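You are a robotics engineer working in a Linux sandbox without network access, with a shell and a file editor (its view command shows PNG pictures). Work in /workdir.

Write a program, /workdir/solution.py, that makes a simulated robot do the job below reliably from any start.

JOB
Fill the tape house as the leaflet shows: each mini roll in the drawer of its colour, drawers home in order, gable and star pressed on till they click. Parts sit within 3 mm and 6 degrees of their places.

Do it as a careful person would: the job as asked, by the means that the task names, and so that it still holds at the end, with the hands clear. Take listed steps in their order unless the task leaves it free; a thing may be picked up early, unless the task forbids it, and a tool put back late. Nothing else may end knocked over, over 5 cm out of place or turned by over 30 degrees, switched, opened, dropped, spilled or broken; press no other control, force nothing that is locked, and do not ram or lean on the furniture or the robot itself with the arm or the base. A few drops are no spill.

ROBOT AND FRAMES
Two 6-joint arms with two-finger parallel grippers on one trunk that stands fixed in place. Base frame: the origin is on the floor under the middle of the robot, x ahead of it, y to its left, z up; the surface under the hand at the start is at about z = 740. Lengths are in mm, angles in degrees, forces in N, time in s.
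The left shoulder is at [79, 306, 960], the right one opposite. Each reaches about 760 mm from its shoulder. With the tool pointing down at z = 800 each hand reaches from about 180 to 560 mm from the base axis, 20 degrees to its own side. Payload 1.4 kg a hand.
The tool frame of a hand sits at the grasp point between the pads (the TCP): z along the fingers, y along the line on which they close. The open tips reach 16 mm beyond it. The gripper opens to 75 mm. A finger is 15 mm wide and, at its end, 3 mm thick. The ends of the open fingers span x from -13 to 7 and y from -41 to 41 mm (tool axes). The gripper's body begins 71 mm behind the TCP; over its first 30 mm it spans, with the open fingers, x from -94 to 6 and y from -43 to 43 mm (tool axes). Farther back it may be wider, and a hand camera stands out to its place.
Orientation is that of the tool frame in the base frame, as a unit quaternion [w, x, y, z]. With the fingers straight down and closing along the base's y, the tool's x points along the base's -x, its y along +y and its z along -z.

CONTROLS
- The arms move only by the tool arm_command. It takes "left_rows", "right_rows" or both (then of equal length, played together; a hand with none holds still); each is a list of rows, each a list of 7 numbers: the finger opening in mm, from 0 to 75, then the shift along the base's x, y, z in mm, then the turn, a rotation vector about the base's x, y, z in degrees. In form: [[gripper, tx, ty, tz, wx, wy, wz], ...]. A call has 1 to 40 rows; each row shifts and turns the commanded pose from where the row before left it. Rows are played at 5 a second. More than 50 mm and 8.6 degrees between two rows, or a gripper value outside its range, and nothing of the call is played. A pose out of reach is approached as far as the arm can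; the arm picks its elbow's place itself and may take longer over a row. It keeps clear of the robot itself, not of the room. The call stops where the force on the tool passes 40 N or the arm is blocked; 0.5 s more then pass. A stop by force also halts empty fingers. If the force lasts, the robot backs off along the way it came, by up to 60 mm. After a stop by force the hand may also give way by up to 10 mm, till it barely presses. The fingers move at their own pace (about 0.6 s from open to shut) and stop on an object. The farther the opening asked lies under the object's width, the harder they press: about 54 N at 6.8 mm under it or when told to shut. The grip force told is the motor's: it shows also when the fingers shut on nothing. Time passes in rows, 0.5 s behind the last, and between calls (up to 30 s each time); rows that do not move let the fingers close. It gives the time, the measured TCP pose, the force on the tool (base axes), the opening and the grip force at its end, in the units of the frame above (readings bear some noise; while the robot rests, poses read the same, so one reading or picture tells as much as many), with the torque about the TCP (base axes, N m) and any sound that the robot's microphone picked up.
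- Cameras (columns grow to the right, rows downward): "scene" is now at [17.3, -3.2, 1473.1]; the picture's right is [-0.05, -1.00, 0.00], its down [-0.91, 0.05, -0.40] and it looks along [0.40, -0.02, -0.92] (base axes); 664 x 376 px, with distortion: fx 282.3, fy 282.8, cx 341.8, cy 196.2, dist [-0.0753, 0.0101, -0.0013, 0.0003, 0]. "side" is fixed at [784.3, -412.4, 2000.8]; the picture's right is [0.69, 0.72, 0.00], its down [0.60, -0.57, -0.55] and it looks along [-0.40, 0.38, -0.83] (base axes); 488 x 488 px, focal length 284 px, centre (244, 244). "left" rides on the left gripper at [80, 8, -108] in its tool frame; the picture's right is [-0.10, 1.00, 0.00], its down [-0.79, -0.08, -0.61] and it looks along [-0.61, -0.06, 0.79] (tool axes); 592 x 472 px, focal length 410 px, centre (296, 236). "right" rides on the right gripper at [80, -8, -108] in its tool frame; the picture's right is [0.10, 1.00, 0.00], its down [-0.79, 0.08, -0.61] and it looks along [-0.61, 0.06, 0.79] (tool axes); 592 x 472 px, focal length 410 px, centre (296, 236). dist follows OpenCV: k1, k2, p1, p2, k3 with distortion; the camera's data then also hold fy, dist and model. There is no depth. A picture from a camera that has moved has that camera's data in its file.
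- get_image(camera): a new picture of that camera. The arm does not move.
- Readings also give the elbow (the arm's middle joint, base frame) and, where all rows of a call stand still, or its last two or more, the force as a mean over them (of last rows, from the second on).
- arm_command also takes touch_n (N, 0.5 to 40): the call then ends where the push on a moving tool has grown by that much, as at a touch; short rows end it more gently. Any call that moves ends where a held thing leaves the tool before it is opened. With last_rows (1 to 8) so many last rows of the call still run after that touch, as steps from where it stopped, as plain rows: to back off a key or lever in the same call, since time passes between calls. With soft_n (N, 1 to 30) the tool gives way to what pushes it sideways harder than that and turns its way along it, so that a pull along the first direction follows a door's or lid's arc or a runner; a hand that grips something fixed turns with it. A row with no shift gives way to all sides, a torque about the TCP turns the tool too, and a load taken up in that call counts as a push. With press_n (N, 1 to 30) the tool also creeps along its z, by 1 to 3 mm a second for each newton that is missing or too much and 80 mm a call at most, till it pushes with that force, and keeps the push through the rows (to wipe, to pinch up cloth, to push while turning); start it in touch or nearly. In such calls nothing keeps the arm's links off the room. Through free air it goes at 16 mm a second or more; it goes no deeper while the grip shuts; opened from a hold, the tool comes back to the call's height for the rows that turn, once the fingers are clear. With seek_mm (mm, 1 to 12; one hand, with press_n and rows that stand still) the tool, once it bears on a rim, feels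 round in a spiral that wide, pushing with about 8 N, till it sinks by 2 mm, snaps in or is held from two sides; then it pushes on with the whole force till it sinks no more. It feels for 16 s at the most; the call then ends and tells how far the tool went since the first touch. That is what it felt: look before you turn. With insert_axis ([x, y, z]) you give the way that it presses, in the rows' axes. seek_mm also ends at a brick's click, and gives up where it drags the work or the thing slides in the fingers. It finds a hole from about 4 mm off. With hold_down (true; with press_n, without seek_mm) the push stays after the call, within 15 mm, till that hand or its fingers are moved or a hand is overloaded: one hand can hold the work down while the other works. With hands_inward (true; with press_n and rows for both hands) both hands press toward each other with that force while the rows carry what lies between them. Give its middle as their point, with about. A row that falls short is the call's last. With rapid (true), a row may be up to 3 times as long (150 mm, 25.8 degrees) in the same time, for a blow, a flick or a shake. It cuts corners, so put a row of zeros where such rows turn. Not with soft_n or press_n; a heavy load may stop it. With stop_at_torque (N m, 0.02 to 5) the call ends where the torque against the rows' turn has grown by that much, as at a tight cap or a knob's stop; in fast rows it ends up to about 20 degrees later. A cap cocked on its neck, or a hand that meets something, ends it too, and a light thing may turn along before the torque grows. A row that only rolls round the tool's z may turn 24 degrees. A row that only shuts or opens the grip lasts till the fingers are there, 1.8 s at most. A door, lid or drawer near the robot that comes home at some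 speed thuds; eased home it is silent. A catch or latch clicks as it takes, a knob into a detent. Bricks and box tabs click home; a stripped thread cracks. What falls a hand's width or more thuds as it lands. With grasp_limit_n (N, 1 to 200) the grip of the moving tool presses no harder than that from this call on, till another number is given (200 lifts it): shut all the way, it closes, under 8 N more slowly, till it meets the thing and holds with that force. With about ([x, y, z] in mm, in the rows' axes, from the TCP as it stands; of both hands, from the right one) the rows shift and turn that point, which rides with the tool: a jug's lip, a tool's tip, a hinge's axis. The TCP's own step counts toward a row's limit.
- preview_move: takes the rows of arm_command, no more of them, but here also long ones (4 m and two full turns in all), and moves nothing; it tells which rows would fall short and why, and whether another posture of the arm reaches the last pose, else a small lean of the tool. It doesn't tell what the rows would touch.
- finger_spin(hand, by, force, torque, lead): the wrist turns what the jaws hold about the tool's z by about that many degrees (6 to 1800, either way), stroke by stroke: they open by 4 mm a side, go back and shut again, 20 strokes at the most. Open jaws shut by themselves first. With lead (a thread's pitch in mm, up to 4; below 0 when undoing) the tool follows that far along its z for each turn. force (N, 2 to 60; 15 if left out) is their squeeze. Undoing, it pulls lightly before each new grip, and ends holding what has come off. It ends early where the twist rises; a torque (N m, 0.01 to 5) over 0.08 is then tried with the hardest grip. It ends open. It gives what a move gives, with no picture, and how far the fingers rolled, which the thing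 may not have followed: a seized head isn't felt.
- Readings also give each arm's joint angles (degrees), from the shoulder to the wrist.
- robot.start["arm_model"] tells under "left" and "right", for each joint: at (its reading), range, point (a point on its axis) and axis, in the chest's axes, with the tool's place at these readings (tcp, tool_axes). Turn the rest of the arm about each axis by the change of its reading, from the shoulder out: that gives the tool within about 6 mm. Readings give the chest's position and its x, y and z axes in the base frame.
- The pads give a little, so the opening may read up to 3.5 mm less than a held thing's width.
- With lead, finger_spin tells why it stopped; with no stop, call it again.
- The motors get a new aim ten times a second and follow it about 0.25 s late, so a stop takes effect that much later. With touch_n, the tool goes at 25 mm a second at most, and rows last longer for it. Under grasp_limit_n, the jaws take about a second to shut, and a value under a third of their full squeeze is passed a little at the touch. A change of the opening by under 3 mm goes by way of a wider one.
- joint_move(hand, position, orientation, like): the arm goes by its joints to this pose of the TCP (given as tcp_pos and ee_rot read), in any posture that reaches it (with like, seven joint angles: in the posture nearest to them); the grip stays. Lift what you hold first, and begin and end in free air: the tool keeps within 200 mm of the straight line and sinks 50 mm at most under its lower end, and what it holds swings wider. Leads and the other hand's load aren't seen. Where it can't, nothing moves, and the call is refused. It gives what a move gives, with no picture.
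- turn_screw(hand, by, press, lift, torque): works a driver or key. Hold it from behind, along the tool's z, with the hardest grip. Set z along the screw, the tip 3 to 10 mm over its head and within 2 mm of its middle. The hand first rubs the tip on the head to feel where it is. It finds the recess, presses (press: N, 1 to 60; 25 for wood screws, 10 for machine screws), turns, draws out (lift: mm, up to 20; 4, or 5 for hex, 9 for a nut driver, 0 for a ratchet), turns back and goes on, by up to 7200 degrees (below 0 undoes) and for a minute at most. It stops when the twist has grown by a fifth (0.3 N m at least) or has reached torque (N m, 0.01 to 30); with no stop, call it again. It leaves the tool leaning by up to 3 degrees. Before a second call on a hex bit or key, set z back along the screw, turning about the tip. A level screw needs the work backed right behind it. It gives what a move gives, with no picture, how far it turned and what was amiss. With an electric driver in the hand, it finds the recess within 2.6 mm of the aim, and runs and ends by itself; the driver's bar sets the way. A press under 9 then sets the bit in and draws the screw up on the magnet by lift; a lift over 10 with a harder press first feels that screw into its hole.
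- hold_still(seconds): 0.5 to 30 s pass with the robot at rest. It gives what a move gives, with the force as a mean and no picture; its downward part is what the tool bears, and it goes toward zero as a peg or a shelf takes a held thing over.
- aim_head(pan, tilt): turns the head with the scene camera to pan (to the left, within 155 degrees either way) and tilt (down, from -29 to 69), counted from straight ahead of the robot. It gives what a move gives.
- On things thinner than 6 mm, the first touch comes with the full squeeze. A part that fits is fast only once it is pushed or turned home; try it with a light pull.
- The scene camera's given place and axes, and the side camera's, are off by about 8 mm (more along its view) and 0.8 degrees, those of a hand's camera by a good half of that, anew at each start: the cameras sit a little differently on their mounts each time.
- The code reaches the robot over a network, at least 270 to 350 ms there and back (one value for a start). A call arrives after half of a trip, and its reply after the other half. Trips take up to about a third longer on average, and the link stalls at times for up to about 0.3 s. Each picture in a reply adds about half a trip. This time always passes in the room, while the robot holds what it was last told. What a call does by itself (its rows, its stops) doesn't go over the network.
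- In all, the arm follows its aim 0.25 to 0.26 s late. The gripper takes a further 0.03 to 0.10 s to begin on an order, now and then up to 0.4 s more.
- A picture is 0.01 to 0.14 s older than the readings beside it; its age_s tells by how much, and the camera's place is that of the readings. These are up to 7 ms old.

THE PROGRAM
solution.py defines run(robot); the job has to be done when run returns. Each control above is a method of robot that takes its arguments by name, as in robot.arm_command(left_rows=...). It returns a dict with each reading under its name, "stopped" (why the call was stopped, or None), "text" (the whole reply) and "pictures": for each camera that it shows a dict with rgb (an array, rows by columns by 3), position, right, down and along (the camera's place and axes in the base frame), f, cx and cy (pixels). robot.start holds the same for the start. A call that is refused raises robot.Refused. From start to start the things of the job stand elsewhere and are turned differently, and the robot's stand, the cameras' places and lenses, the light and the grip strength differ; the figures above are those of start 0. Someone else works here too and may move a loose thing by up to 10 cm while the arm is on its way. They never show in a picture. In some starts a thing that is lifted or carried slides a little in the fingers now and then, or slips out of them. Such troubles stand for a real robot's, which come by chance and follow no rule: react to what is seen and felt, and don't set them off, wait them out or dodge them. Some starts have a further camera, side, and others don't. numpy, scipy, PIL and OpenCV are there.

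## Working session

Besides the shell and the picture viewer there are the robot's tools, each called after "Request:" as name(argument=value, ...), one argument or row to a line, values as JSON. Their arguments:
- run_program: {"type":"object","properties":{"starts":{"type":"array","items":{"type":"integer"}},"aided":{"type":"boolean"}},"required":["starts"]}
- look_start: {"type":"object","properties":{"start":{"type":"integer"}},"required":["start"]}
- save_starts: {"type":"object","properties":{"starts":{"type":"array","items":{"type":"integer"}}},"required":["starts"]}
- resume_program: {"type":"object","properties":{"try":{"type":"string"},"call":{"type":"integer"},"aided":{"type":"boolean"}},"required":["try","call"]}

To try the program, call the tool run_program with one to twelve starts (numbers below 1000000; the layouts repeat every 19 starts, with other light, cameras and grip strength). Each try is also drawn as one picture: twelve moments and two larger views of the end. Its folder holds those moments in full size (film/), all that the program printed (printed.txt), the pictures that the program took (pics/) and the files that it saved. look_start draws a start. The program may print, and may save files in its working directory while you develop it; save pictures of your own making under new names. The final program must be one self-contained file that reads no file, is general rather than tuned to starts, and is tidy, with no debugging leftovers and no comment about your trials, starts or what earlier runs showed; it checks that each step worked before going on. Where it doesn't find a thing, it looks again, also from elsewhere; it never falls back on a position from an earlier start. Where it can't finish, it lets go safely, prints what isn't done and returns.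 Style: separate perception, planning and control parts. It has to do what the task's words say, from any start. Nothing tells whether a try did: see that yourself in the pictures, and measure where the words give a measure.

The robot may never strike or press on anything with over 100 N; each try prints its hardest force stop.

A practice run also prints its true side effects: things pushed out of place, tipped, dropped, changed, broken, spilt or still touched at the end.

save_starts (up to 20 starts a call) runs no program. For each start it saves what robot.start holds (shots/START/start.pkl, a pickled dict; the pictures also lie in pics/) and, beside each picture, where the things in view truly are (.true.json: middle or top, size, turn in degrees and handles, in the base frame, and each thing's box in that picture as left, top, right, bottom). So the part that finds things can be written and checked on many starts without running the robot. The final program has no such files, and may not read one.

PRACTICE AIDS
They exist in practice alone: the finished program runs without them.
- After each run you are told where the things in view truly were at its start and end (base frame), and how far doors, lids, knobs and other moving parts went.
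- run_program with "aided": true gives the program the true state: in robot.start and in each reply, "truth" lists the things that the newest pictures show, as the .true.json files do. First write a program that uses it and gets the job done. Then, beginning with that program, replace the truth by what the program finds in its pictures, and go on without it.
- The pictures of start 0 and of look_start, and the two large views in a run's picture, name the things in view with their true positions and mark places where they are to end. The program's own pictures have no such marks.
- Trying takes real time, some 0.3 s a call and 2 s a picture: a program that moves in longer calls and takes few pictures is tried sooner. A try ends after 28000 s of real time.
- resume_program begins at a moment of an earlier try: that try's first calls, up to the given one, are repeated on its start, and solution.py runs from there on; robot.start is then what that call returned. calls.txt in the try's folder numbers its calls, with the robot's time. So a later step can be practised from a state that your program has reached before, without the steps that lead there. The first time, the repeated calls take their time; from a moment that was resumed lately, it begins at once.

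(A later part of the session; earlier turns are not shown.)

```bash
cd /workdir/dev/src; cat 80_* 85_*; cd ..; cat e9.py rec.py mock.py mk.sh
```

```text
# =============================================================================
# The job: finding the kit
# =============================================================================

LARGE = ((LEAFLET, LEAFLET), (FULL_HOLDER, HOLDER), (FULL_BLOCK, BLOCK), (HOUSE, HOUSE))


def missing_shapes(world):
    """The shapes of which not all things have been found for certain."""
    small = [shape for shape in SMALL
             if sum(thing.seen > 1 for colour, thing in world.coloured(shape).items() if colour) < len(COLOURS)]
    return small + [shape for shape, part in LARGE
                    if not any(thing.seen > (shape is not LEAFLET) for thing in world.of(part))]


def first_looks(world, arm):
    """Calibrates an arm's camera, and looks for the table's rim and the leaflet from well above all things."""
    world.calibrate(arm, arm.picture())
    arm.set_grip(0.0)
    picture = arm.picture()
    world.calibrate(arm, picture)
    world.observe(arm, picture, missing_shapes(world))
    side = arm.chain.side
    above = upright(*arm.chain.shoulder[:2], 990.0, -12.0 * side) @ shift(290.0)
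    for yaw in (30.0, 50.0):
        if side not in world.rims:
            arm.travel(above @ pointing(side * yaw, 5.0), alone=False)
            arm.look(*missing_shapes(world))
    arm.travel(shift(60.0, -70.0 * side) @ above @ pointing(-8.0 * side, 28.0), alone=False)
    arm.look(*missing_shapes(world))


def spots_near(place, radius):
    return np.linalg.norm(TABLE_SPOTS[:, :2] - place[:2, 3], axis=1) < radius


def look_around(world, weights, wanted):
    """Takes the picture that shows most of the weighted table spots."""
    weights = weights * (world.inside_rims(TABLE_SPOTS) > 15)
    arm, tool, shown = best_view(world, weights, highest_only=not world.of(LEAFLET))
    world.unseen *= 1 - 0.4 * shown
    other = world.arms[arm is world.arms[0]]
    with contextlib.suppress(NoWay):
        arm.travel(tool, alone=gap(other.pose, tool) < 330)
        arm.look(*wanted)


def survey(world):
    """Looks over the table until the whole kit is known, and names its parts."""
    for arm in world.arms:
        first_looks(world, arm)
    for _ in range(30):
        if not missing_shapes(world):
            break
        unsure = sum(spots_near(thing.pose, 40) for thing in world.things if thing.seen < 2)
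        look_around(world, world.unseen * (1 + 4 * unsure), missing_shapes(world))
    else:
        raise Trouble("not all parts of the kit can be found")
    kit = {(shape, colour): thing for shape in SMALL for colour, thing in world.coloured(shape).items() if colour}
    for shape in (HOUSE, HOLDER, BLOCK, LEAFLET):
        kit[shape] = max(world.of(shape), key=lambda thing: thing.seen)
    kit.update({part.shape: part for stand in (HOLDER, BLOCK) for part in world.borne_by(kit[stand])})
    for key, thing in kit.items():
        thing.name = thing.colour or NOUNS[key]
    for thing in list(world.things):
        if not thing.name and not thing.bearer:
            world.remove(thing)
    return kit


def find(world, thing):
    """Looks for a thing that has gone missing, from where it was last seen outward."""
    world.unseen[:] = 1.0
    for count in range(14):
        if not thing.missed:
            return
        near = sum(spots_near(thing.pose, radius) for radius in (45, 110, 110 + 25 * count ** 1.5))
        look_around(world, world.unseen * near ** 2, [world.sought_as(thing)])
    if thing.missed:
        raise Trouble(f"the {thing} cannot be found")
# =============================================================================
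# The job
# =============================================================================

def required(plan, what):
    if plan is None:
        raise Trouble(f"there is no way to {what}")
    return plan


class Job:
    """The steps of the job. Each starts from the things as they are known, so each can be tried again."""

    def __init__(self, world):
        self.world = world
        self.kit = survey(world)
        self.house = self.kit[HOUSE]
        self.homes = {self.house: WORK_PLACE, **{self.kit[shape]: self.kit[shape].pose for shape in (HOLDER, BLOCK)}}

    def work_zone(self):
        return WORK_ZONE, self.house.pose if astray(self.house.pose) < 30 else WORK_PLACE

    def in_work_zone(self, thing):
        return room_among([self.work_zone()], skin_of([thing], np.eye(4))[None])[0] < 0

    def clear(self, thing, shunned=()):
        carry_out(thing, required(plan_clearing(self.world, thing, [self.work_zone(), *shunned]), f"move the {thing}"))

    def slide(self, thing, move):
        """Slides a thing, or else first lifts what is in its way."""
        for blocker in move.blockers:
            self.clear(blocker, [swept(self.world, thing, move, 40.0)])
        if not move.blockers:
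            slide(thing, move)

    def bring_house(self):
        for _ in range(12):
            if astray(self.house.pose) < 22:
                return
            self.slide(self.house, required(plan_house_slide(self.world, self.house), "bring the house within reach"))
        raise Trouble("the house does not come within reach")

    def clear_work_zone(self, but=None):
        for thing in self.world.things:
            if thing.shape in SMALL and not thing.bearer and thing is not but and self.in_work_zone(thing):
                self.clear(thing)

    def fetch(self, thing):
        """Draws a small part nearer, and slides large things out of its way, till it can be taken."""
        for _ in range(14):
            if graspable(self.world, thing):
                return
            move = plan_fetching(self.world, thing)
            if move:
                self.slide(thing, move)
            else:
                self.make_way(*required(plan_way(self.world, thing), f"get at the {thing}"))
        raise Trouble(f"the {thing} does not come within reach")

    def make_way(self, thing, way):
        home = self.homes[thing]
        zones = [way] if thing is self.house else [way, self.work_zone()]

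        def score(places):
            return 3.0 * intrusion(zones, thing.shape, places) + 0.2 * displacement(thing.shape, places, home)

        move = plan_slide(self.world, thing, shoves(self.world, thing, home), score, 5.0)
        self.slide(thing, required(move, f"move the {thing} aside"))

    def gather(self):
        """Brings near those small parts that could not be taken with the house at its work place."""
        world = self.world
        parts = [thing for thing in world.things if thing.shape in SMALL and not thing.bearer]
        for thing in sorted(parts, key=lambda thing: remoteness(world, thing.pose[None])[0]):
            if not handy(world, self.house, thing):
                self.fetch(thing)
                self.clear(thing)

    def fill(self, colour):
        world, roll, drawer = self.world, self.kit[ROLL, colour], self.kit[DRAWER, colour]
        if roll.bearer is drawer:
            return
        self.clear_work_zone(but=drawer)
        self.fetch(roll)
        for _ in range(6):
            ready = plan_stowing(world, self.house, drawer)[0] < 60
            move = ready and plan_drop(world, roll, drawer)
            if move:
                goal = inverse(drawer.pose) @ move.goal
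                pick(move.arm, roll, move.grasp)
                return drop_in(move.arm, drawer, goal)
            if ready and at_station(self.house, drawer):
                self.clear(roll)
            else:
                self.present(drawer)
        raise Trouble(f"the {roll} and its drawer do not come together")

    def present(self, drawer):
        self.fetch(drawer)
        move = plan_station(self.world, self.house, drawer)
        if move:
            carry_out(drawer, move)
        else:
            self.clear(drawer)

    def stow(self, colour):
        world, drawer, cubby = self.world, self.kit[DRAWER, colour], CUBBIES[colour]
        if drawer.bearer is not self.house:
            self.fill(colour)
            for _ in range(3):
                if plan_stowing(world, self.house, drawer)[0] > 60:
                    self.present(drawer)
            _, arm, side = plan_stowing(world, self.house, drawer)
            pick(required(arm, f"put the {drawer} in"), drawer, STOWING_GRASP)
            enter(arm, self.house, cubby, side)
        arm = min(world.arms, key=lambda one: gap(one.pose, drawer.pose))
        push_home(arm, self.house, drawer, cubby)

    def recover(self):
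        """Empties the hands and finds what is missed, so that any step can begin."""
        for arm in self.world.arms:
            if arm.load and arm.opening < arm.grasp.width - 6.0:
                lose(arm)
            if arm.load:
                set_down(arm, required(plan_setting_down(self.world, arm), f"set the {arm.load} down"))
        for thing in self.kit.values():
            if thing.missed >= LOST and not thing.bearer and thing.shape is not LEAFLET:
                find(self.world, thing)

    def persist(self, step, *arguments):
        for left in range(TRIES, -1, -1):
            try:
                self.recover()
                return step(*arguments)
            except Trouble:
                if not left:
                    raise


TRIES = 8
def main(robot):
    trace('carry_out','slide','pick','set_down','drop_in','enter','push_home','clasp','release','Job.fill','Job.stow','find','lose','Job.make_way','Job.fetch','Job.bring_house')
    W=World();L,R=[Arm(robot,h,W) for h in('left','right')]
    J=Job(W);dump(W,'world.pkl');J.persist(J.gather);J.persist(J.bring_house)
    for c in COLOURS[:NC]: J.persist(J.stow,c)
NC=8
TRIES=2


# ---- dev only: recorder ----
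import pickle, time, traceback, zlib
np.set_printoptions(precision=1, suppress=True, linewidth=200)
class Rec:
    def __init__(s, robot):
        s.robot = robot; s.start = robot.start; s.Refused = robot.Refused; s.n = 0; s.t = 0
        s.f = open('log.pkl', 'wb'); s.out = open('notes.txt', 'w'); s.put('start', {}, robot.start)
    def put(s, name, kw, r):
        d = {k: v for k, v in r.items() if k not in ('arm_model', 'pictures')}
        d['pictures'] = {c: {k: (zlib.crc32(np.ascontiguousarray(v).tobytes()) if k == 'rgb' else v) for k, v in p.items()} for c, p in r.get('pictures', {}).items()}
        s.last = r; s.t = r.get('t', s.t)
        pickle.dump((name, kw, d), s.f); s.f.flush()
    def note(s, *a):
        print('[%d %.0f]' % (s.n, s.t), *a, file=s.out, flush=True)
    def __getattr__(s, name):
        def call(**kw):
            r = getattr(s.robot, name)(**kw); s.n += 1; s.put(name, kw, r); return r
        return call
def true_pose(t):
    return upright(t['centre'][0], t['centre'][1], 740, t['yaw'] + 90.) @ shift({'little drawer': 6, 'plywood house': -41.7}.get(t['name'], 0))
def run(robot):
    global REC, note
    REC = robot if hasattr(type(robot), 'note') else Rec(robot); note = REC.note
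    try: main(REC)
    except Exception:
        note(traceback.format_exc()); print(traceback.format_exc().splitlines()[-1])
    print('calls', REC.n, 't', REC.t, 'cpu %.0f' % time.process_time())
def dump(world, name):
    pickle.dump(([(NOUNS[t.shape],t.pose,t.seen,t.colour,t.knob_votes) for t in world.things],[a.faults for a in world.arms],world.rims),open(name,'wb'))
def _short(a):
    if isinstance(a,Thing): return str(a)
    if isinstance(a,Arm): return a.name
    if isinstance(a,Move): return 'Move(%s c%.0f w%.0f tilt%.0f -> %s yaw%.0f %s)'%(a.arm.name,a.cost,a.grasp.width,180-lean_of(a.grasp.seat),a.goal[:2,3].round(),yaw_of(a.goal),[str(b) for b in a.blockers])
    if isinstance(a,Grasp): return 'Grasp(w%.0f tilt%.0f)'%(a.width,180-lean_of(a.seat))
    return a if isinstance(a,(str,int,float)) else ''
def _traced(name,f):
    def g(*a,**k):
        note(name,*[s for s in map(_short,a) if s!=''])
        return f(*a,**k)
    return g
def trace(*names):
    for n in names:
        if '.' in n: c,m=n.split('.');setattr(globals()[c],m,_traced(m,getattr(globals()[c],m)))
        else: globals()[n]=_traced(n,globals()[n])
_watch=watch
def watch(arm,*things):
    try: _watch(arm,*things)
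    finally: note('   see',*['%s %s m%d%s'%(t,'%.2f/%.2f'%(t.sighting.support,t.sighting.share) if t.sighting else None,t.missed,' '+str(to_step(inverse(t.seat)@t.place)) if t.bearer else '') for t in things])
_straight=Arm.straight
def straight(s,*goals,**k):
    r=_straight(s,*goals,**k);e=to_step(pose(-goals[-1][:3,3])@s.pose@inverse(goals[-1])@pose(goals[-1][:3,3]))
    note('   str err',e,'w%.1f'%s.opening,*[l for l in r['text'].split('\n') if 'sound' in l.lower() or 'click' in l.lower()]);return r
Arm.straight=straight
_Tinit=Trouble.__init__
def _ti(s,*a): note('!!',*a);_Tinit(s,*a)
Trouble.__init__=_ti
_nudge=Arm.nudge
def nudge(s,goal,spot,lever):
    e=lambda:(carry(s.pose,spot)-carry(goal,spot));a=s.aim;b=e();_nudge(s,goal,spot,lever);note('   nudge',b,'->',e(),'J',[k+1 for k in range(6) if abs(s.aim-a)[k]>1e-6])
Arm.nudge=nudge
# planning-level mock: python3 mock.py exp.py layouts... [-v] [-j seed]
import sys,glob,pickle,os,time,traceback,types
os.environ['OPENBLAS_NUM_THREADS']='1'
import numpy as np
def source(L):
    for p in('014','010','009','008'):
        f='/workdir/runs/%s_start%d/world.pkl'%(p,L)
        if os.path.exists(f): return f
SRC=''.join(open(f).read()+'\n\n' for f in sorted(glob.glob('/workdir/dev/src/*.py')))+open('/workdir/dev/rec.py').read()
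def build(L,exp,verbose=False,seed=0):
    G={'__name__':'m'};src=SRC+open('/workdir/dev/'+exp).read();open('/tmp/mock_src%d.py'%os.getpid(),'w').write(src)
    exec(compile(src,'/tmp/mock_src%d.py'%os.getpid(),'exec'),G);g=types.SimpleNamespace(**G)
    T,F,rims=pickle.load(open(source(L),'rb'));LOG=G['LOG']=[]
    def note(*a):
        if str(a[0]).startswith('   '): return
        LOG.append(' '.join(map(str,a)))
        if verbose: print('%.0f'%time.process_time(),LOG[-1])
    G['note']=note;G['print']=note;G['dump']=lambda*a:0
    A=g.Arm;rng=np.random.default_rng(seed)
    def init(s,robot,name,world):
        g.ArmModel.__init__(s,name,np.array([0,0,960.]),world.estimate);s.world=world;s.load=s.grasp=None;s.grip=0;s.pending=0;s.robot=robot;s.force=np.zeros(3)
        if not seed: world.estimate.mean[s.slot]=F[len(world.arms)]
        s.read(s.chain.solve(g.upright(*s.chain.shoulder[:2],1010.,0)@g.shift(200.)@g.FINGERS_DOWN),0);s.aim=s.joints;world.arms.append(s)
    def follow(s,tools,speed=200,grip=None,**o):
        q=s.solve(tools)
        if g.slack(q).min()<0: raise g.Trouble('MOCK limit %s'%q[g.slack(q).argmin()])
        s.read(q[-1],s.opening if grip is None else grip);s.aim=s.joints;return {'text':'click','stopped':None}
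    def set_grip(s,grip,**o): s.opening=grip or s.pending;s.pending=0
    def look(s,*w):
        for t in s.world.things: t.sighting=types.SimpleNamespace(support=1,share=1);t.missed=0
    A.__init__,A.follow,A.set_grip,A.look=init,follow,set_grip,look
    A.check_aim=lambda *a:0
    A.play=lambda s,*a,**k:{'text':'click','stopped':None}
    cl=G['clasp']
    def clasp(arm,thing,grasp,*a): arm.pending=grasp.width;cl(arm,thing,grasp,*a)
    G['clasp']=clasp
    SH={'drawer':g.DRAWER,'roll':g.ROLL,'house':g.HOUSE,'gable':g.GABLE,'star':g.STAR,'holder':g.HOLDER,'block':g.BLOCK,'leaflet':g.LEAFLET,"gable's rest":g.HOLDER,"star's block":g.BLOCK}
    def survey(W):
        G['WW']=W;W.rims=rims;kit={};TT=list(T)
        if L==17: TT.append(('drawer',g.upright(801,296,740,61)@g.shift(6),2,'purple',0))
        common=g.shift(*rng.normal(size=2)*5*bool(seed))
        for n,P,seen,c,_ in TT:
            t=W.create(SH[n]);t.seen=seen;t.put_on_table(common@P@g.upright(*rng.normal(size=2)*2*bool(seed),0,rng.normal()*2*bool(seed)),g.sliding(1,1));t.name=n
            if t.shape in g.SMALL: t.name=None;t.tints=[] if isinstance(c,str) or c is None else [c];t.name=c if isinstance(c,str) else t.colour;kit[t.shape,t.name]=t
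            else: kit[t.shape]=t
        for sh in g.SMALL:   # old dumps: repair colours
            ts=[t for t in W.of(sh) if kit.get((sh,t.name)) is not t or t.name is None];cs=[c for c in g.COLOURS if (sh,c) not in kit]
            for t,c in zip(ts,cs): t.name=c;kit[sh,c]=t
        for st,p,seat in g.STANDS.values(): kit[p].put(kit[st],seat,g.floating(.1,.1))
        if g.LEAFLET not in kit: note('no leaflet')
        return kit
    G['survey']=survey
    return G
def one(a):
    L,exp,v,seed=a;t=time.process_time();G=build(L,exp,v,seed);err=''
    try: G['main'](types.SimpleNamespace(Refused=KeyError))
    except G['Trouble'] as e: err='TROUBLE '+str(e)
    except Exception: err=traceback.format_exc()[-700:]
    import top,cv2;cv2.imwrite('/tmp/top%d.png'%L,top.top(G,G['WW'],title='L%d %s'%(L,err[:70])))
    log=G['LOG'];cnt=lambda w:sum(l.startswith(w) for l in log)
    return 'L%d/%d cpu%.0f carry%d slide%d stow%d !!%d %s %s'%(L,seed,time.process_time()-t,cnt('carry_out'),100*sum(l.startswith('slide') and ' w0 ' in l and ('drawer' in l[:22] or 'roll' in l[:22]) for l in log)+cnt('slide'),cnt('enter'),cnt('!!'),err,[l for l in log if l.startswith(('Not done','!!'))][-1:] if not err else '')
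if __name__=='__main__':
    a=sys.argv[2:];v='-v' in a;seed=int(a[a.index('-j')+1]) if '-j' in a else 0
    Ls=[int(x) for x in (a[:a.index('-j')] if '-j' in a else a) if x.isdigit()] or range(19)
    if v: [print(one((L,sys.argv[1],v,seed))) for L in Ls]
    else:
        from multiprocessing import Pool
        for r in Pool(2).imap(one,[(L,sys.argv[1],v,seed) for L in Ls]): print(r,flush=True)
cd /workdir; (for f in dev/src/*.py; do cat $f; echo; echo; done; for f in rec.py "$@"; do cat dev/$f; done) > solution.py; python3 -c "import solution" && rm -rf __pycache__
```

```bash
cd /workdir/dev; cat e13.py; python3 - <<'E'
import pickle,re
D=pickle.load(open('../runs/016_start0/pre.pkl','rb'))
print(len(D))
for y,t,yaw,z,txt in D[:4]: print(y,t,yaw,z,txt[:500])
for y,t,yaw,z,txt in D:
    m=re.search(r'[Rr]ow (\d+)',txt)
    print(y,t,yaw,z,400-8*(int(m.group(1))-1) if m else None,'B' if 'body' in txt else 'r',end=' | ')
E
```

```text
import re
def main(robot):
    s=robot.start;out=[]
    P=pose(s['left_tcp_pos'],Rotation.from_quat(np.roll(s['left_ee_rot'],-1)).as_matrix())
    for y,tilt,yaw,z in itertools.product((-70,0,70,150,240),(0,20,33,48),(-50,-15,20),(760,830,930)):
        T=shift(400,y,z)@pointing(yaw,tilt)
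        if slack(Chain(1,(0,0,960)).solve(T))<2: continue
        rows=[[60,*(T-P)[:3,3].tolist(),*turn_vector(T[:3,:3]@P[:3,:3].T).tolist()]]+[[60,-8,0,0,0,0,0]]*32
        t=robot.preview_move(left_rows=rows)['text'];out.append((y,tilt,yaw,z,t))
    pickle.dump(out,open('pre.pkl','wb'))
168
-70 0 20 760 left hand would fall short: row 28, 29, 30, 31, 32, 33 (row 28: the arm would meet the robot's body; short by 7.0 mm and 0.0 degrees; no clear posture reaches the last pose from here)
-70 20 -50 760 left hand would fall short: row 20, 21, 22, 23, 24, 25, 26, 27, 28, 29, 30, 31, 32, 33 (row 20: the arm would meet the robot's body; short by 4.0 mm and 0.0 degrees; no clear posture reaches the last pose from here)
-70 20 -50 830 left hand would fall short: row 25, 26, 27, 28, 29, 30, 31, 32, 33 (row 25: the arm would meet the robot's body; short by 7.0 mm and 0.0 degrees; no clear posture reaches the last pose from here)
-70 20 -50 930 every row is in reach
-70 0 20 760 184 B | -70 20 -50 760 248 B | -70 20 -50 830 208 B | -70 20 -50 930 None r | -70 20 -15 760 288 B | -70 20 -15 830 184 B | -70 20 -15 930 None r | -70 20 20 760 288 B | -70 20 20 830 192 B | -70 33 -50 760 256 B | -70 33 -50 830 216 B | -70 33 -50 930 None r | -70 33 -15 760 304 B | -70 33 -15 830 200 B | -70 33 -15 930 None r | -70 33 20 760 304 B | -70 33 20 830 200 B | -70 33 20 930 None r | -70 48 -50 760 240 B | -70 48 -50 830 264 B | -70 48 -50 930 None r | -70 48 -15 760 296 B | -70 48 -15 830 312 B | -70 48 -15 930 None r | -70 48 20 760 296 B | -70 48 20 830 312 B | -70 48 20 930 152 r | 0 0 -50 760 208 B | 0 0 -50 830 200 B | 0 0 -15 760 176 B | 0 0 -15 830 176 B | 0 0 20 760 184 B | 0 0 20 830 184 B | 0 20 -50 760 248 B | 0 20 -50 830 208 B | 0 20 -50 930 None r | 0 20 -15 760 288 B | 0 20 -15 830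 184 B | 0 20 -15 930 None r | 0 20 20 760 288 B | 0 20 20 830 192 B | 0 20 20 930 None r | 0 33 -50 760 256 B | 0 33 -50 830 216 B | 0 33 -50 930 None r | 0 33 -15 760 304 B | 0 33 -15 830 200 B | 0 33 -15 930 None r | 0 33 20 760 304 B | 0 33 20 830 200 B | 0 33 20 930 None r | 0 48 -50 760 240 B | 0 48 -50 830 264 B | 0 48 -50 930 None r | 0 48 -15 760 288 B | 0 48 -15 830 312 B | 0 48 -15 930 None r | 0 48 20 760 296 B | 0 48 20 830 312 B | 0 48 20 930 144 r | 70 0 -50 760 208 B | 70 0 -50 830 200 B | 70 0 -50 930 None r | 70 0 -15 760 184 B | 70 0 -15 830 176 B | 70 0 -15 930 None r | 70 0 20 760 184 B | 70 0 20 830 184 B | 70 0 20 930 None r | 70 20 -50 760 248 B | 70 20 -50 830 208 B | 70 20 -50 930 None r | 70 20 -15 760 288 B | 70 20 -15 830 184 B | 70 20 -15 930 None r | 70 20 20 760 288 B | 70 20 20 830 192 B | 70 20 20 930 None r | 70 33 -50 760 256 B | 70 33 -50 830 216 B | 70 33 -50 930 None r | 70 33 -15 760 304 B | 70 33 -15 830 200 B | 70 33 -15 930 None r | 70 33 20 760 304 B | 70 33 20 830 200 B | 70 33 20 930 None r | 70 48 -50 760 240 B | 70 48 -50 830 264 B | 70 48 -50 930 None r | 70 48 -15 760 288 B | 70 48 -15 830 312 B | 70 48 -15 930 None r | 70 48 20 760 296 B | 70 48 20 830 312 B | 70 48 20 930 144 r | 150 0 -50 760 208 B | 150 0 -50 830 200 B | 150 0 -50 930 None r | 150 0 -15 760 176 B | 150 0 -15 830 176 B | 150 0 -15 930 None r | 150 0 20 760 184 B | 150 0 20 830 176 B | 150 0 20 930 None r | 150 20 -50 760 248 B | 150 20 -50 830 208 B | 150 20 -50 930 152 B | 150 20 -15 760 288 B | 150 20 -15 830 184 B | 150 20 -15 930 None r | 150 20 20 760 288 B | 150 20 20 830 192 B | 150 20 20 930 None r | 150 33 -50 760 256 B | 150 33 -50 830 216 B | 150 33 -50 930 200 B | 150 33 -15 760 304 B | 150 33 -15 830 224 B | 150 33 -15 930 None r | 150 33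 20 760 304 B | 150 33 20 830 200 B | 150 33 20 930 None r | 150 48 -50 760 248 r | 150 48 -50 830 264 B | 150 48 -50 930 224 B | 150 48 -15 760 296 B | 150 48 -15 830 312 B | 150 48 -15 930 None r | 150 48 20 760 296 B | 150 48 20 830 312 B | 150 48 20 930 144 r | 240 0 -50 760 208 B | 240 0 -50 830 200 B | 240 0 -50 930 144 B | 240 0 -15 760 192 B | 240 0 -15 830 208 B | 240 0 -15 930 152 B | 240 0 20 760 184 B | 240 0 20 830 184 B | 240 0 20 930 144 B | 240 20 -50 760 248 B | 240 20 -50 830 208 B | 240 20 -50 930 168 B | 240 20 -15 760 288 B | 240 20 -15 830 232 B | 240 20 -15 930 224 B | 240 20 20 760 288 B | 240 20 20 830 192 B | 240 20 20 930 152 B | 240 33 -50 760 256 B | 240 33 -50 830 216 B | 240 33 -50 930 184 B | 240 33 -15 760 304 B | 240 33 -15 830 240 B | 240 33 -15 930 264 B | 240 33 20 760 304 B | 240 33 20 830 232 B | 240 33 20 930 168 B | 240 48 -50 760 256 r | 240 48 -50 830 264 B | 240 48 -50 930 192 B | 240 48 -15 760 296 r | 240 48 -15 830 312 B | 240 48 -15 930 272 B | 240 48 20 760 296 B | 240 48 20 830 312 B | 240 48 20 930 176 B | 
```

```bash
cd /workdir/dev; cat ed.py; ./e <<'E'
sub('60','TRUNK_FRONT = 135.0','''# The robot's body, as the height and the front of a low part and a high part.
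TRUNK = ((860.0, 170.0), (1000.0, 90.0))''')
cut('60','    def room(self, tools, openings):','def to_polar','''    def room(self, tools, openings, least_slack=1.5):
        """The room at each tool pose: below zero in a collision or out of reach."""
        joints = self.arm.solve(tools)
        room = np.full(len(tools), -50.0)
        able = slack(joints) > least_slack
        if able.any():
            points, radii = self.balls(tools[able], joints[able], np.broadcast_to(openings, len(tools))[able])
            inside = self.world.inside_rims(points) + RIM_WIDTH - radii
            as_read = carry(self.arm.chain.tool(joints[able]), BODY_BALLS[:, :3])
            ahead = [np.maximum(as_read[..., 2] - top, as_read[..., 0] - front) for top, front in TRUNK]
            room[able] = np.min([room_among(self.obstacles, points, radii), inside.min(axis=1),
                                 (np.min(ahead, axis=0) - BODY_BALLS[:, 3]).min(axis=1) + 5.0,
                                 (points[..., 2] - radii).min(axis=1) - TABLE], axis=0)
        return room


''')
sub('60','''    rooms = space.room(from_polar(arm, nodes), opening)
''','''    least_slack = min(1.5, slack(arm.solve(start)) - 1.0)
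    rooms = space.room(from_polar(arm, nodes), opening, least_slack)
''')
sub('60','''                needed = (ends_room - 1.0 + 0.15 * (from_ends - 45).clip(0)).min(axis=1).clip(None, wanted_room)
''','''                needed = np.where(from_ends < 45, ends_room - 1.0, (ends_room - 1.0).clip(0) + 0.15 * (from_ends - 45))
''')
sub('60','''                if (space.room(legs[a, b], opening) < needed)[1:].any():''','''                if (space.room(legs[a, b], opening, least_slack) < needed.min(axis=1).clip(None, wanted_room))[1:].any():''')
sub('64','fingertip((-24, 0, 14), 0, 42), 26.0','fingertip((-32.7, 0, 0.3), 0, 48), 26.0')
cut('64','ENTRY = ','# The hollows','''ENTRY = ((-6.0, 1.0, 4.5), (7.0, 1.0, 4.5), (8.0, 1.0, -2.5), (11.0, 0.7, -2.0), (16.0, 0.3, -1.0),
         (22.0, 0.1, 0.2), (30.0, 0.0, 0.7))
''')
sub('64','turn("z", -7.0 * side * slant) @ turn("y", -12.0 * slant)','turn("z", -8.5 * side * slant) @ turn("y", -14.0 * slant)')
sub('66','upright(435.0, 20.0','upright(440.0, 20.0')
cut('66','def at_station','def plan_drop','''def at_station(house, drawer):
    return (np.abs((inverse(house.pose) @ drawer.pose)[:2, 3] - (-105, 0)) < (30, 70)).all()


def plan_station(world, house, drawer):
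    """A way to set a drawer down before the house, ready to be put in, or else turned toward that."""
    x, y, yaw = grid((-90, -105, -120), (-60, 0, 60), np.arange(-180, 180, 15))
    goals = house.pose @ upright(x, y, 0, yaw)
    others = placed(thing for thing in world.things if thing.root is not drawer)
    free = room_among(others, carry(goals, DRAWER.skin)) > 12
    taking = np.min([landing_costs(Space(world, arm, world.family(drawer)), goals @ STOWING_GRASP.seat,
                                   [STOWING_GRASP] * len(goals)) for arm in world.arms], axis=0)
    costs = np.minimum(2.0 * taking, 100.0) + np.abs(yaw) + np.abs(y) / 10 + (x + 120) / 3
    return plan_carry(world, drawer, goals[free], costs[free])


def over_rim(grip, yaw):
    """A roll's pose in a drawer's frame, at which the fingers that hold it stay just above the rim."""
    return upright(0, 0, 29.5 - carry(grip, HOOK_POINTS)[:, 2].min(), yaw)


''')
sub('66','place @ upright(0, 0, 31.0 - carry(grasp.seat, HOOK_POINTS)[:, 2].min(), yaws)','place @ over_rim(grasp.seat, yaws)')
sub('70','np.array([0.23, 0.19, 0.42, 0.34, 0.46, 0.41]) + Arm','np.array([0.26, 0.21, 0.42, 0.41, 0.34, 0.39]) + Arm')
cut('70','        self.play(self.led(self.angles + np.outer','    def straight','''        self.move(self.angles + np.outer((0.5, 1.0, 1.0), step))

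    def follow(self, tools, speed=200.0, grip=None, **options):
        return self.move(self.paced(tools, speed), grip, **options)

    def move(self, path, grip=None, touching=False, **options):
        before = self.aim
        reply = self.play(self.led(path), grip, **options)
        if touching:
            self.aim_error.loosen(np.arange(6), floating(1.5, 0.5))
        else:
            self.check_aim(path[-1], self.aim != before)
        return reply

    def check_aim(self, goal, moved):
        """Rows are relative, so the robot's aim is known only from where free moves come to rest."""
        frames = self.chain.frames(self.aim)
        rates = np.linalg.solve(self.chain.twists(frames), step_map(pose(frames[-1][:3, 3])))
        rates[:, 3:] = rates[:, 3:] @ frames[-1][:3, :3]
        self.aim_error.absorb(rates[moved], (self.angles - goal)[moved], np.diag((1.5 * self.SCATTER[moved]) ** 2))
        self.aim = self.aim + rates @ self.aim_error.mean
        self.aim_error.loosen(np.arange(6), floating(0.12, 0.04))
        self.aim_error.mean[:] = 0.0

''')
sub('70','''        self.follow(tools, speed, grip)
        self.check_aim(goal)
''','''        self.follow(tools, speed, grip)
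''')
sub('75','''arm.straight(shift(z=-0.5) @ goal @ inverse(thing.place), speed=30.0)''','''arm.straight(shift(z=-0.5) @ goal @ inverse(thing.place), speed=30.0, touching=True)''')
sub('75','arm.follow(tools, speed=70.0)','arm.follow(tools, speed=70.0, touching=True)')
sub('75','arm.follow(tools, speed=50.0)','arm.follow(tools, speed=50.0, touching=True)')
cut('75','def drop_in','    arm.travel(tool(16.0))','''def drop_in(arm, drawer, yaw):
    """Lets the held roll go just inside a drawer's rim, turned by a yaw in the drawer's frame."""
    roll = arm.load

    def tool(height):
        grip = inverse(roll.place)
        return shift(z=height) @ drawer.pose @ over_rim(grip, yaw) @ grip

''')
sub('75','1.2, tries=5, lever=5.0)','1.3, tries=5)')
sub('75','''    for stages in (ENTRY[1:5], ENTRY[5:]):
        arm.straight(*map(tool, stages), speed=14.0)
''','''    for stages in (ENTRY[1:2], ENTRY[2:5], ENTRY[5:]):
        arm.straight(*map(tool, stages), speed=14.0, touching=True)
''')
sub('75','depth() < stages[-1][0] - 5.5:','depth() < 0.75 * stages[-1][0] - 4.0:')
sub('75','''arm.straight(shift(-12.0) @ tool(ENTRY[0]), speed=25.0)
            raise''','''arm.straight(shift(-12.0) @ tool(ENTRY[0]), speed=25.0, touching=True)
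            raise''')
cut('75','    out = -(inverse(cubby)',None,'''    def sticking_out():
        return -(inverse(cubby) @ drawer.place)[0, 3]

    if misfit(arm.pose, tool(sticking_out())) > 40:
        arm.travel(tool(sticking_out() + 26.0), grip=PUSHING_OPENING)
    else:
        arm.straight(tool(sticking_out() + 16.0), speed=50.0)
        arm.set_grip(PUSHING_OPENING)
    watch(arm, house, drawer)
    for past in (2.5, 4.0, 6.0):
        arm.straight(tool(sticking_out() + 3.0), tool(-past), speed=25.0, touching=True)
        drawer.put(house, cubby, IN_CUBBY, IN_CUBBY)
        house.loosen(sliding(1.5, 0.7))
        arm.straight(shift(z=8.0) @ tool(28.0), speed=60.0)
        watch(arm, house, drawer)
        if sticking_out() < 1.2:
            return
    raise Trouble(f"the {drawer} does not go home")
''')
sub('85','''            move = ready and plan_drop(world, roll, drawer)
            if move:
                goal = inverse(drawer.pose) @ move.goal
                pick(move.arm, roll, move.grasp)
                return drop_in(move.arm, drawer, goal)
''','''            move = ready and plan_drop(world, roll, drawer)
            if move and (move.cost < 60 or at_station(self.house, drawer)):
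                yaw = yaw_of(inverse(drawer.pose) @ move.goal)
                pick(move.arm, roll, move.grasp)
                return drop_in(move.arm, drawer, yaw)
''')
sub('85','''        if drawer.bearer is not self.house:
            self.fill(colour)''','''        if drawer.bearer is not self.house:
            self.bring_house()
            self.fill(colour)''')
E
tail -30 src/75_skills.py
```

```text
def sub(p,*pairs):
    p='/workdir/dev/src/'+[f for f in __import__('os').listdir('/workdir/dev/src') if f.startswith(p)][0];s=open(p).read()
    for a,b in zip(pairs[::2],pairs[1::2]):
        assert s.count(a)==1,(p,a,s.count(a)); s=s.replace(a,b)
    open(p,'w').write(s)
def cut(p,a,b,new=''):
    p='/workdir/dev/src/'+[f for f in __import__('os').listdir('/workdir/dev/src') if f.startswith(p)][0];s=open(p).read()
    assert s.count(a)==1,(a,s.count(a));i=s.index(a);j=s.index(b,i+1) if b else len(s)
    open(p,'w').write(s[:i]+new+s[j:])
    release(arm, 60.0)
    drawer.put(house, seat, IN_CUBBY / 2, IN_CUBBY)


IN_CUBBY = np.array([3.0, 0.6, 0.6, 0.5, 1.5, 1.5])


def push_home(arm, house, drawer, cubby):
    """Pushes a drawer's front, to either side of its knob, till it is flush with the house."""
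    def tool(out):
        return house.pose @ cubby @ shift(-out) @ PUSHING_SEAT

    def sticking_out():
        return -(inverse(cubby) @ drawer.place)[0, 3]

    if misfit(arm.pose, tool(sticking_out())) > 40:
        arm.travel(tool(sticking_out() + 26.0), grip=PUSHING_OPENING)
    else:
        arm.straight(tool(sticking_out() + 16.0), speed=50.0)
        arm.set_grip(PUSHING_OPENING)
    watch(arm, house, drawer)
    for past in (2.5, 4.0, 6.0):
        arm.straight(tool(sticking_out() + 3.0), tool(-past), speed=25.0, touching=True)
        drawer.put(house, cubby, IN_CUBBY, IN_CUBBY)
        house.loosen(sliding(1.5, 0.7))
        arm.straight(shift(z=8.0) @ tool(28.0), speed=60.0)
        watch(arm, house, drawer)
        if sticking_out() < 1.2:
            return
    raise Trouble(f"the {drawer} does not go home")
```

```bash
cd /workdir/dev; python3 mock.py e9.py 0 4 10 11 14 16 18; sh mk.sh e9.py
```

```text
L0/0 cpu31 carry12 slide2 stow8 !!0  []
L4/0 cpu32 carry11 slide3 stow8 !!0  []
L10/0 cpu35 carry13 slide2 stow8 !!1  ['!! the right arm finds no clear way']
L11/0 cpu23 carry11 slide1 stow8 !!0  []
L14/0 cpu27 carry14 slide1 stow8 !!0  []
L16/0 cpu28 carry15 slide1 stow8 !!0  []
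L18/0 cpu22 carry9 slide1 stow8 !!0  []
```

Request:
run_program(
  starts=[0,14,16,18],
  aided=true,
)

```text
start 0: the program ran to its end; ended at 348 s after 198 calls; force stops 0; side effects: none; picture: runs/017_start0/film.png
truly, at the start (base frame, mm): plywood house middle [416.0, -197.0, 787.0], turned -172.0 degrees; little drawer middle [561.0, -436.0, 753.0], turned 163.0 degrees; mini roll middle [573.0, 64.0, 747.0], turned -144.0 degrees; little drawer middle [443.0, -83.0, 753.0], turned 162.0 degrees; mini roll middle [592.0, -512.0, 747.0], turned -65.0 degrees; little drawer middle [550.0, -354.0, 753.0], turned -2.0 degrees; mini roll middle [357.0, -62.0, 747.0], turned -58.0 degrees; little drawer middle [479.0, 152.0, 753.0], turned -55.0 degrees; mini roll middle [359.0, 8.0, 747.0], turned -136.0 degrees; little drawer middle [377.0, -381.0, 753.0], turned 93.0 degrees; mini roll middle [668.0, -73.0, 747.0], turned -14.0 degrees; little drawer middle [404.0, 308.0, 753.0], turned 84.0 degrees; mini roll middle [553.0, 388.0, 747.0], turned -67.0 degrees; little drawer middle [677.0, 403.0, 753.0], turned 53.0 degrees; mini roll middle [318.0, -548.0, 747.0], turned -20.0 degrees; little drawer middle [461.0, -329.0, 753.0], turned -165.0 degrees
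truly, at the end (base frame, mm): plywood house middle [474.0, 11.0, 787.0], turned -94.0 degrees; little drawer middle [456.0, 93.0, 808.0], turned -94.0 degrees; mini roll middle [460.0, 91.0, 807.0], turned -167.0 degrees; little drawer middle [285.0, -332.0, 753.0], turned 0.0 degrees; mini roll middle [592.0, -512.0, 747.0], turned -65.0 degrees; little drawer middle [550.0, -354.0, 753.0], turned -2.0 degrees; mini roll middle [360.0, -176.0, 747.0], turned -59.0 degrees; little drawer middle [383.0, 222.0, 753.0], turned -91.0 degrees; mini roll middle [286.0, -177.0, 747.0], turned -135.0 degrees; little drawer middle [377.0, -381.0, 753.0], turned 93.0 degrees; mini roll middle [668.0, -73.0, 747.0], turned -14.0 degrees; little drawer middle [404.0, 308.0, 753.0], turned 84.0 degrees; mini roll middle [553.0, 388.0, 747.0], turned -67.0 degrees; little drawer middle [677.0, 403.0, 753.0], turned 53.0 degrees; mini roll middle [318.0, -548.0, 747.0], turned -20.0 degrees; little drawer middle [461.0, -329.0, 753.0], turned -165.0 degrees
<run_path>.Trouble: the red drawer does not go home
calls 198 t 347.0 cpu 35

start 14: the program ran to its end; ended at 677 s after 393 calls; force stops 0; side effects: none; picture: runs/017_start14/film.png
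truly, at the start (base frame, mm): plywood house middle [538.0, -48.0, 787.0], turned -90.0 degrees; little drawer middle [420.0, -110.0, 753.0], turned 36.0 degrees; mini roll middle [551.0, 116.0, 747.0], turned 116.0 degrees; little drawer middle [499.0, 252.0, 753.0], turned -78.0 degrees; mini roll middle [245.0, -240.0, 747.0], turned 53.0 degrees; little drawer middle [551.0, -453.0, 753.0], turned 159.0 degrees; mini roll middle [656.0, -17.0, 747.0], turned -56.0 degrees; little drawer middle [413.0, 86.0, 753.0], turned 75.0 degrees; mini roll middle [423.0, -19.0, 747.0], turned 145.0 degrees; little drawer middle [462.0, -216.0, 753.0], turned -84.0 degrees; mini roll middle [714.0, -331.0, 747.0], turned -100.0 degrees; little drawer middle [599.0, 468.0, 753.0], turned -110.0 degrees; mini roll middle [443.0, 183.0, 747.0], turned 4.0 degrees; little drawer middle [296.0, 175.0, 753.0], turned -14.0 degrees; mini roll middle [382.0, -489.0, 747.0], turned 134.0 degrees; little drawer middle [570.0, -233.0, 753.0], turned 2.0 degrees
truly, at the end (base frame, mm): plywood house middle [504.0, 21.0, 787.0], turned -92.0 degrees; little drawer middle [481.0, 101.0, 808.0], turned -92.0 degrees; little drawer middle [480.0, 48.0, 808.0], turned -92.0 degrees; little drawer middle [479.0, -4.0, 808.0], turned -92.0 degrees; little drawer middle [296.0, 275.0, 753.0], turned -89.0 degrees; mini roll middle [356.0, -174.0, 747.0], turned 146.0 degrees; little drawer middle [462.0, -216.0, 753.0], turned -84.0 degrees; mini roll middle [714.0, -331.0, 747.0], turned -100.0 degrees; little drawer middle [599.0, 468.0, 753.0], turned -110.0 degrees; mini roll middle [452.0, 203.0, 747.0], turned 5.0 degrees; little drawer middle [369.0, 350.0, 753.0], turned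 -90.0 degrees; mini roll middle [382.0, -489.0, 747.0], turned 134.0 degrees; little drawer middle [570.0, -233.0, 753.0], turned 2.0 degrees; mini roll middle [631.0, -159.0, 747.0], turned 137.0 degrees; gable middle [653.0, 252.0, 786.0], turned -90.0 degrees; star middle [547.0, -354.0, 782.0], turned -119.0 degrees
<run_path>.Trouble: the green drawer does not go home
calls 393 t 676.8 cpu 61

start 16: the program ran to its end; ended at 110 s after 53 calls; force stops 0; side effects: none; picture: runs/017_start16/film.png
truly, at the start (base frame, mm): plywood house middle [533.0, 36.0, 787.0], turned -90.0 degrees; little drawer middle [421.0, -328.0, 753.0], turned -132.0 degrees; mini roll middle [286.0, 476.0, 747.0], turned -157.0 degrees; little drawer middle [299.0, 142.0, 753.0], turned -161.0 degrees; mini roll middle [433.0, -143.0, 747.0], turned -153.0 degrees; little drawer middle [394.0, -468.0, 753.0], turned -107.0 degrees; mini roll middle [434.0, 137.0, 747.0], turned -175.0 degrees; little drawer middle [661.0, 5.0, 753.0], turned 138.0 degrees; mini roll middle [407.0, 71.0, 747.0], turned -125.0 degrees; little drawer middle [546.0, -438.0, 753.0], turned -167.0 degrees; mini roll middle [680.0, 150.0, 747.0], turned 25.0 degrees; little drawer middle [364.0, 368.0, 753.0], turned -92.0 degrees; mini roll middle [725.0, 265.0, 747.0], turned 125.0 degrees; little drawer middle [475.0, 440.0, 753.0], turned 60.0 degrees; mini roll middle [659.0, -183.0, 747.0], turned 6.0 degrees; little drawer middle [666.0, -263.0, 753.0], turned 158.0 degrees
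truly, at the end (base frame, mm): plywood house middle [533.0, 36.0, 787.0], turned -90.0 degrees; little drawer middle [421.0, -328.0, 753.0], turned -132.0 degrees; mini roll middle [286.0, 476.0, 747.0], turned -157.0 degrees; little drawer middle [299.0, 142.0, 753.0], turned -161.0 degrees; mini roll middle [433.0, -143.0, 747.0], turned -153.0 degrees; little drawer middle [394.0, -468.0, 753.0], turned -107.0 degrees; mini roll middle [434.0, 137.0, 747.0], turned -175.0 degrees; little drawer middle [639.0, 69.0, 753.0], turned 129.0 degrees; mini roll middle [407.0, 71.0, 747.0], turned -125.0 degrees; little drawer middle [546.0, -438.0, 753.0], turned -167.0 degrees; mini roll middle [571.0, 223.0, 747.0], turned 26.0 degrees; little drawer middle [364.0, 368.0, 753.0], turned -92.0 degrees; mini roll middle [725.0, 265.0, 747.0], turned 125.0 degrees; little drawer middle [475.0, 440.0, 753.0], turned 60.0 degrees; mini roll middle [659.0, -183.0, 747.0], turned 6.0 degrees; little drawer middle [666.0, -263.0, 753.0], turned 158.0 degrees
<run_path>.Trouble: the yellow drawer does not show where it should
calls 53 t 108.6 cpu 20

start 18: the program ran to its end; ended at 321 s after 185 calls; force stops 0; side effects: house drawer red is still touched; picture: runs/017_start18/film.png
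truly, at the start (base frame, mm): plywood house middle [546.0, -79.0, 787.0], turned -68.0 degrees; little drawer middle [401.0, 46.0, 753.0], turned 149.0 degrees; mini roll middle [573.0, 430.0, 747.0], turned 134.0 degrees; little drawer middle [372.0, 138.0, 753.0], turned 3.0 degrees; mini roll middle [405.0, -410.0, 747.0], turned 107.0 degrees; little drawer middle [650.0, -511.0, 753.0], turned 8.0 degrees; mini roll middle [325.0, -12.0, 747.0], turned -33.0 degrees; little drawer middle [561.0, 326.0, 753.0], turned 175.0 degrees; mini roll middle [611.0, 90.0, 747.0], turned 36.0 degrees; little drawer middle [326.0, -363.0, 753.0], turned -56.0 degrees; mini roll middle [506.0, -418.0, 747.0], turned 30.0 degrees; little drawer middle [490.0, 110.0, 753.0], turned 72.0 degrees; mini roll middle [499.0, 441.0, 747.0], turned -126.0 degrees; little drawer middle [284.0, 253.0, 753.0], turned 172.0 degrees; mini roll middle [430.0, -242.0, 747.0], turned -122.0 degrees; little drawer middle [671.0, -378.0, 753.0], turned 149.0 degrees
truly, at the end (base frame, mm): plywood house middle [510.0, 10.0, 787.0], turned -95.0 degrees; little drawer middle [420.0, 101.0, 801.0], turned -102.0 degrees; mini roll middle [428.0, 99.0, 801.0], turned 64.0 degrees; little drawer middle [366.0, 323.0, 753.0], turned -1.0 degrees; mini roll middle [405.0, -410.0, 747.0], turned 107.0 degrees; little drawer middle [650.0, -511.0, 753.0], turned 8.0 degrees; mini roll middle [285.0, -168.0, 747.0], turned -34.0 degrees; little drawer middle [561.0, 326.0, 753.0], turned 175.0 degrees; mini roll middle [611.0, 90.0, 747.0], turned 36.0 degrees; little drawer middle [326.0, -363.0, 753.0], turned -56.0 degrees; mini roll middle [506.0, -418.0, 747.0], turned 30.0 degrees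; little drawer middle [466.0, 247.0, 753.0], turned -1.0 degrees; mini roll middle [499.0, 441.0, 747.0], turned -126.0 degrees; little drawer middle [284.0, 253.0, 753.0], turned 172.0 degrees; mini roll middle [430.0, -242.0, 747.0], turned -122.0 degrees; little drawer middle [671.0, -378.0, 753.0], turned 149.0 degrees
<run_path>.Trouble: the red drawer has caught on the house
calls 185 t 321.1 cpu 30
```

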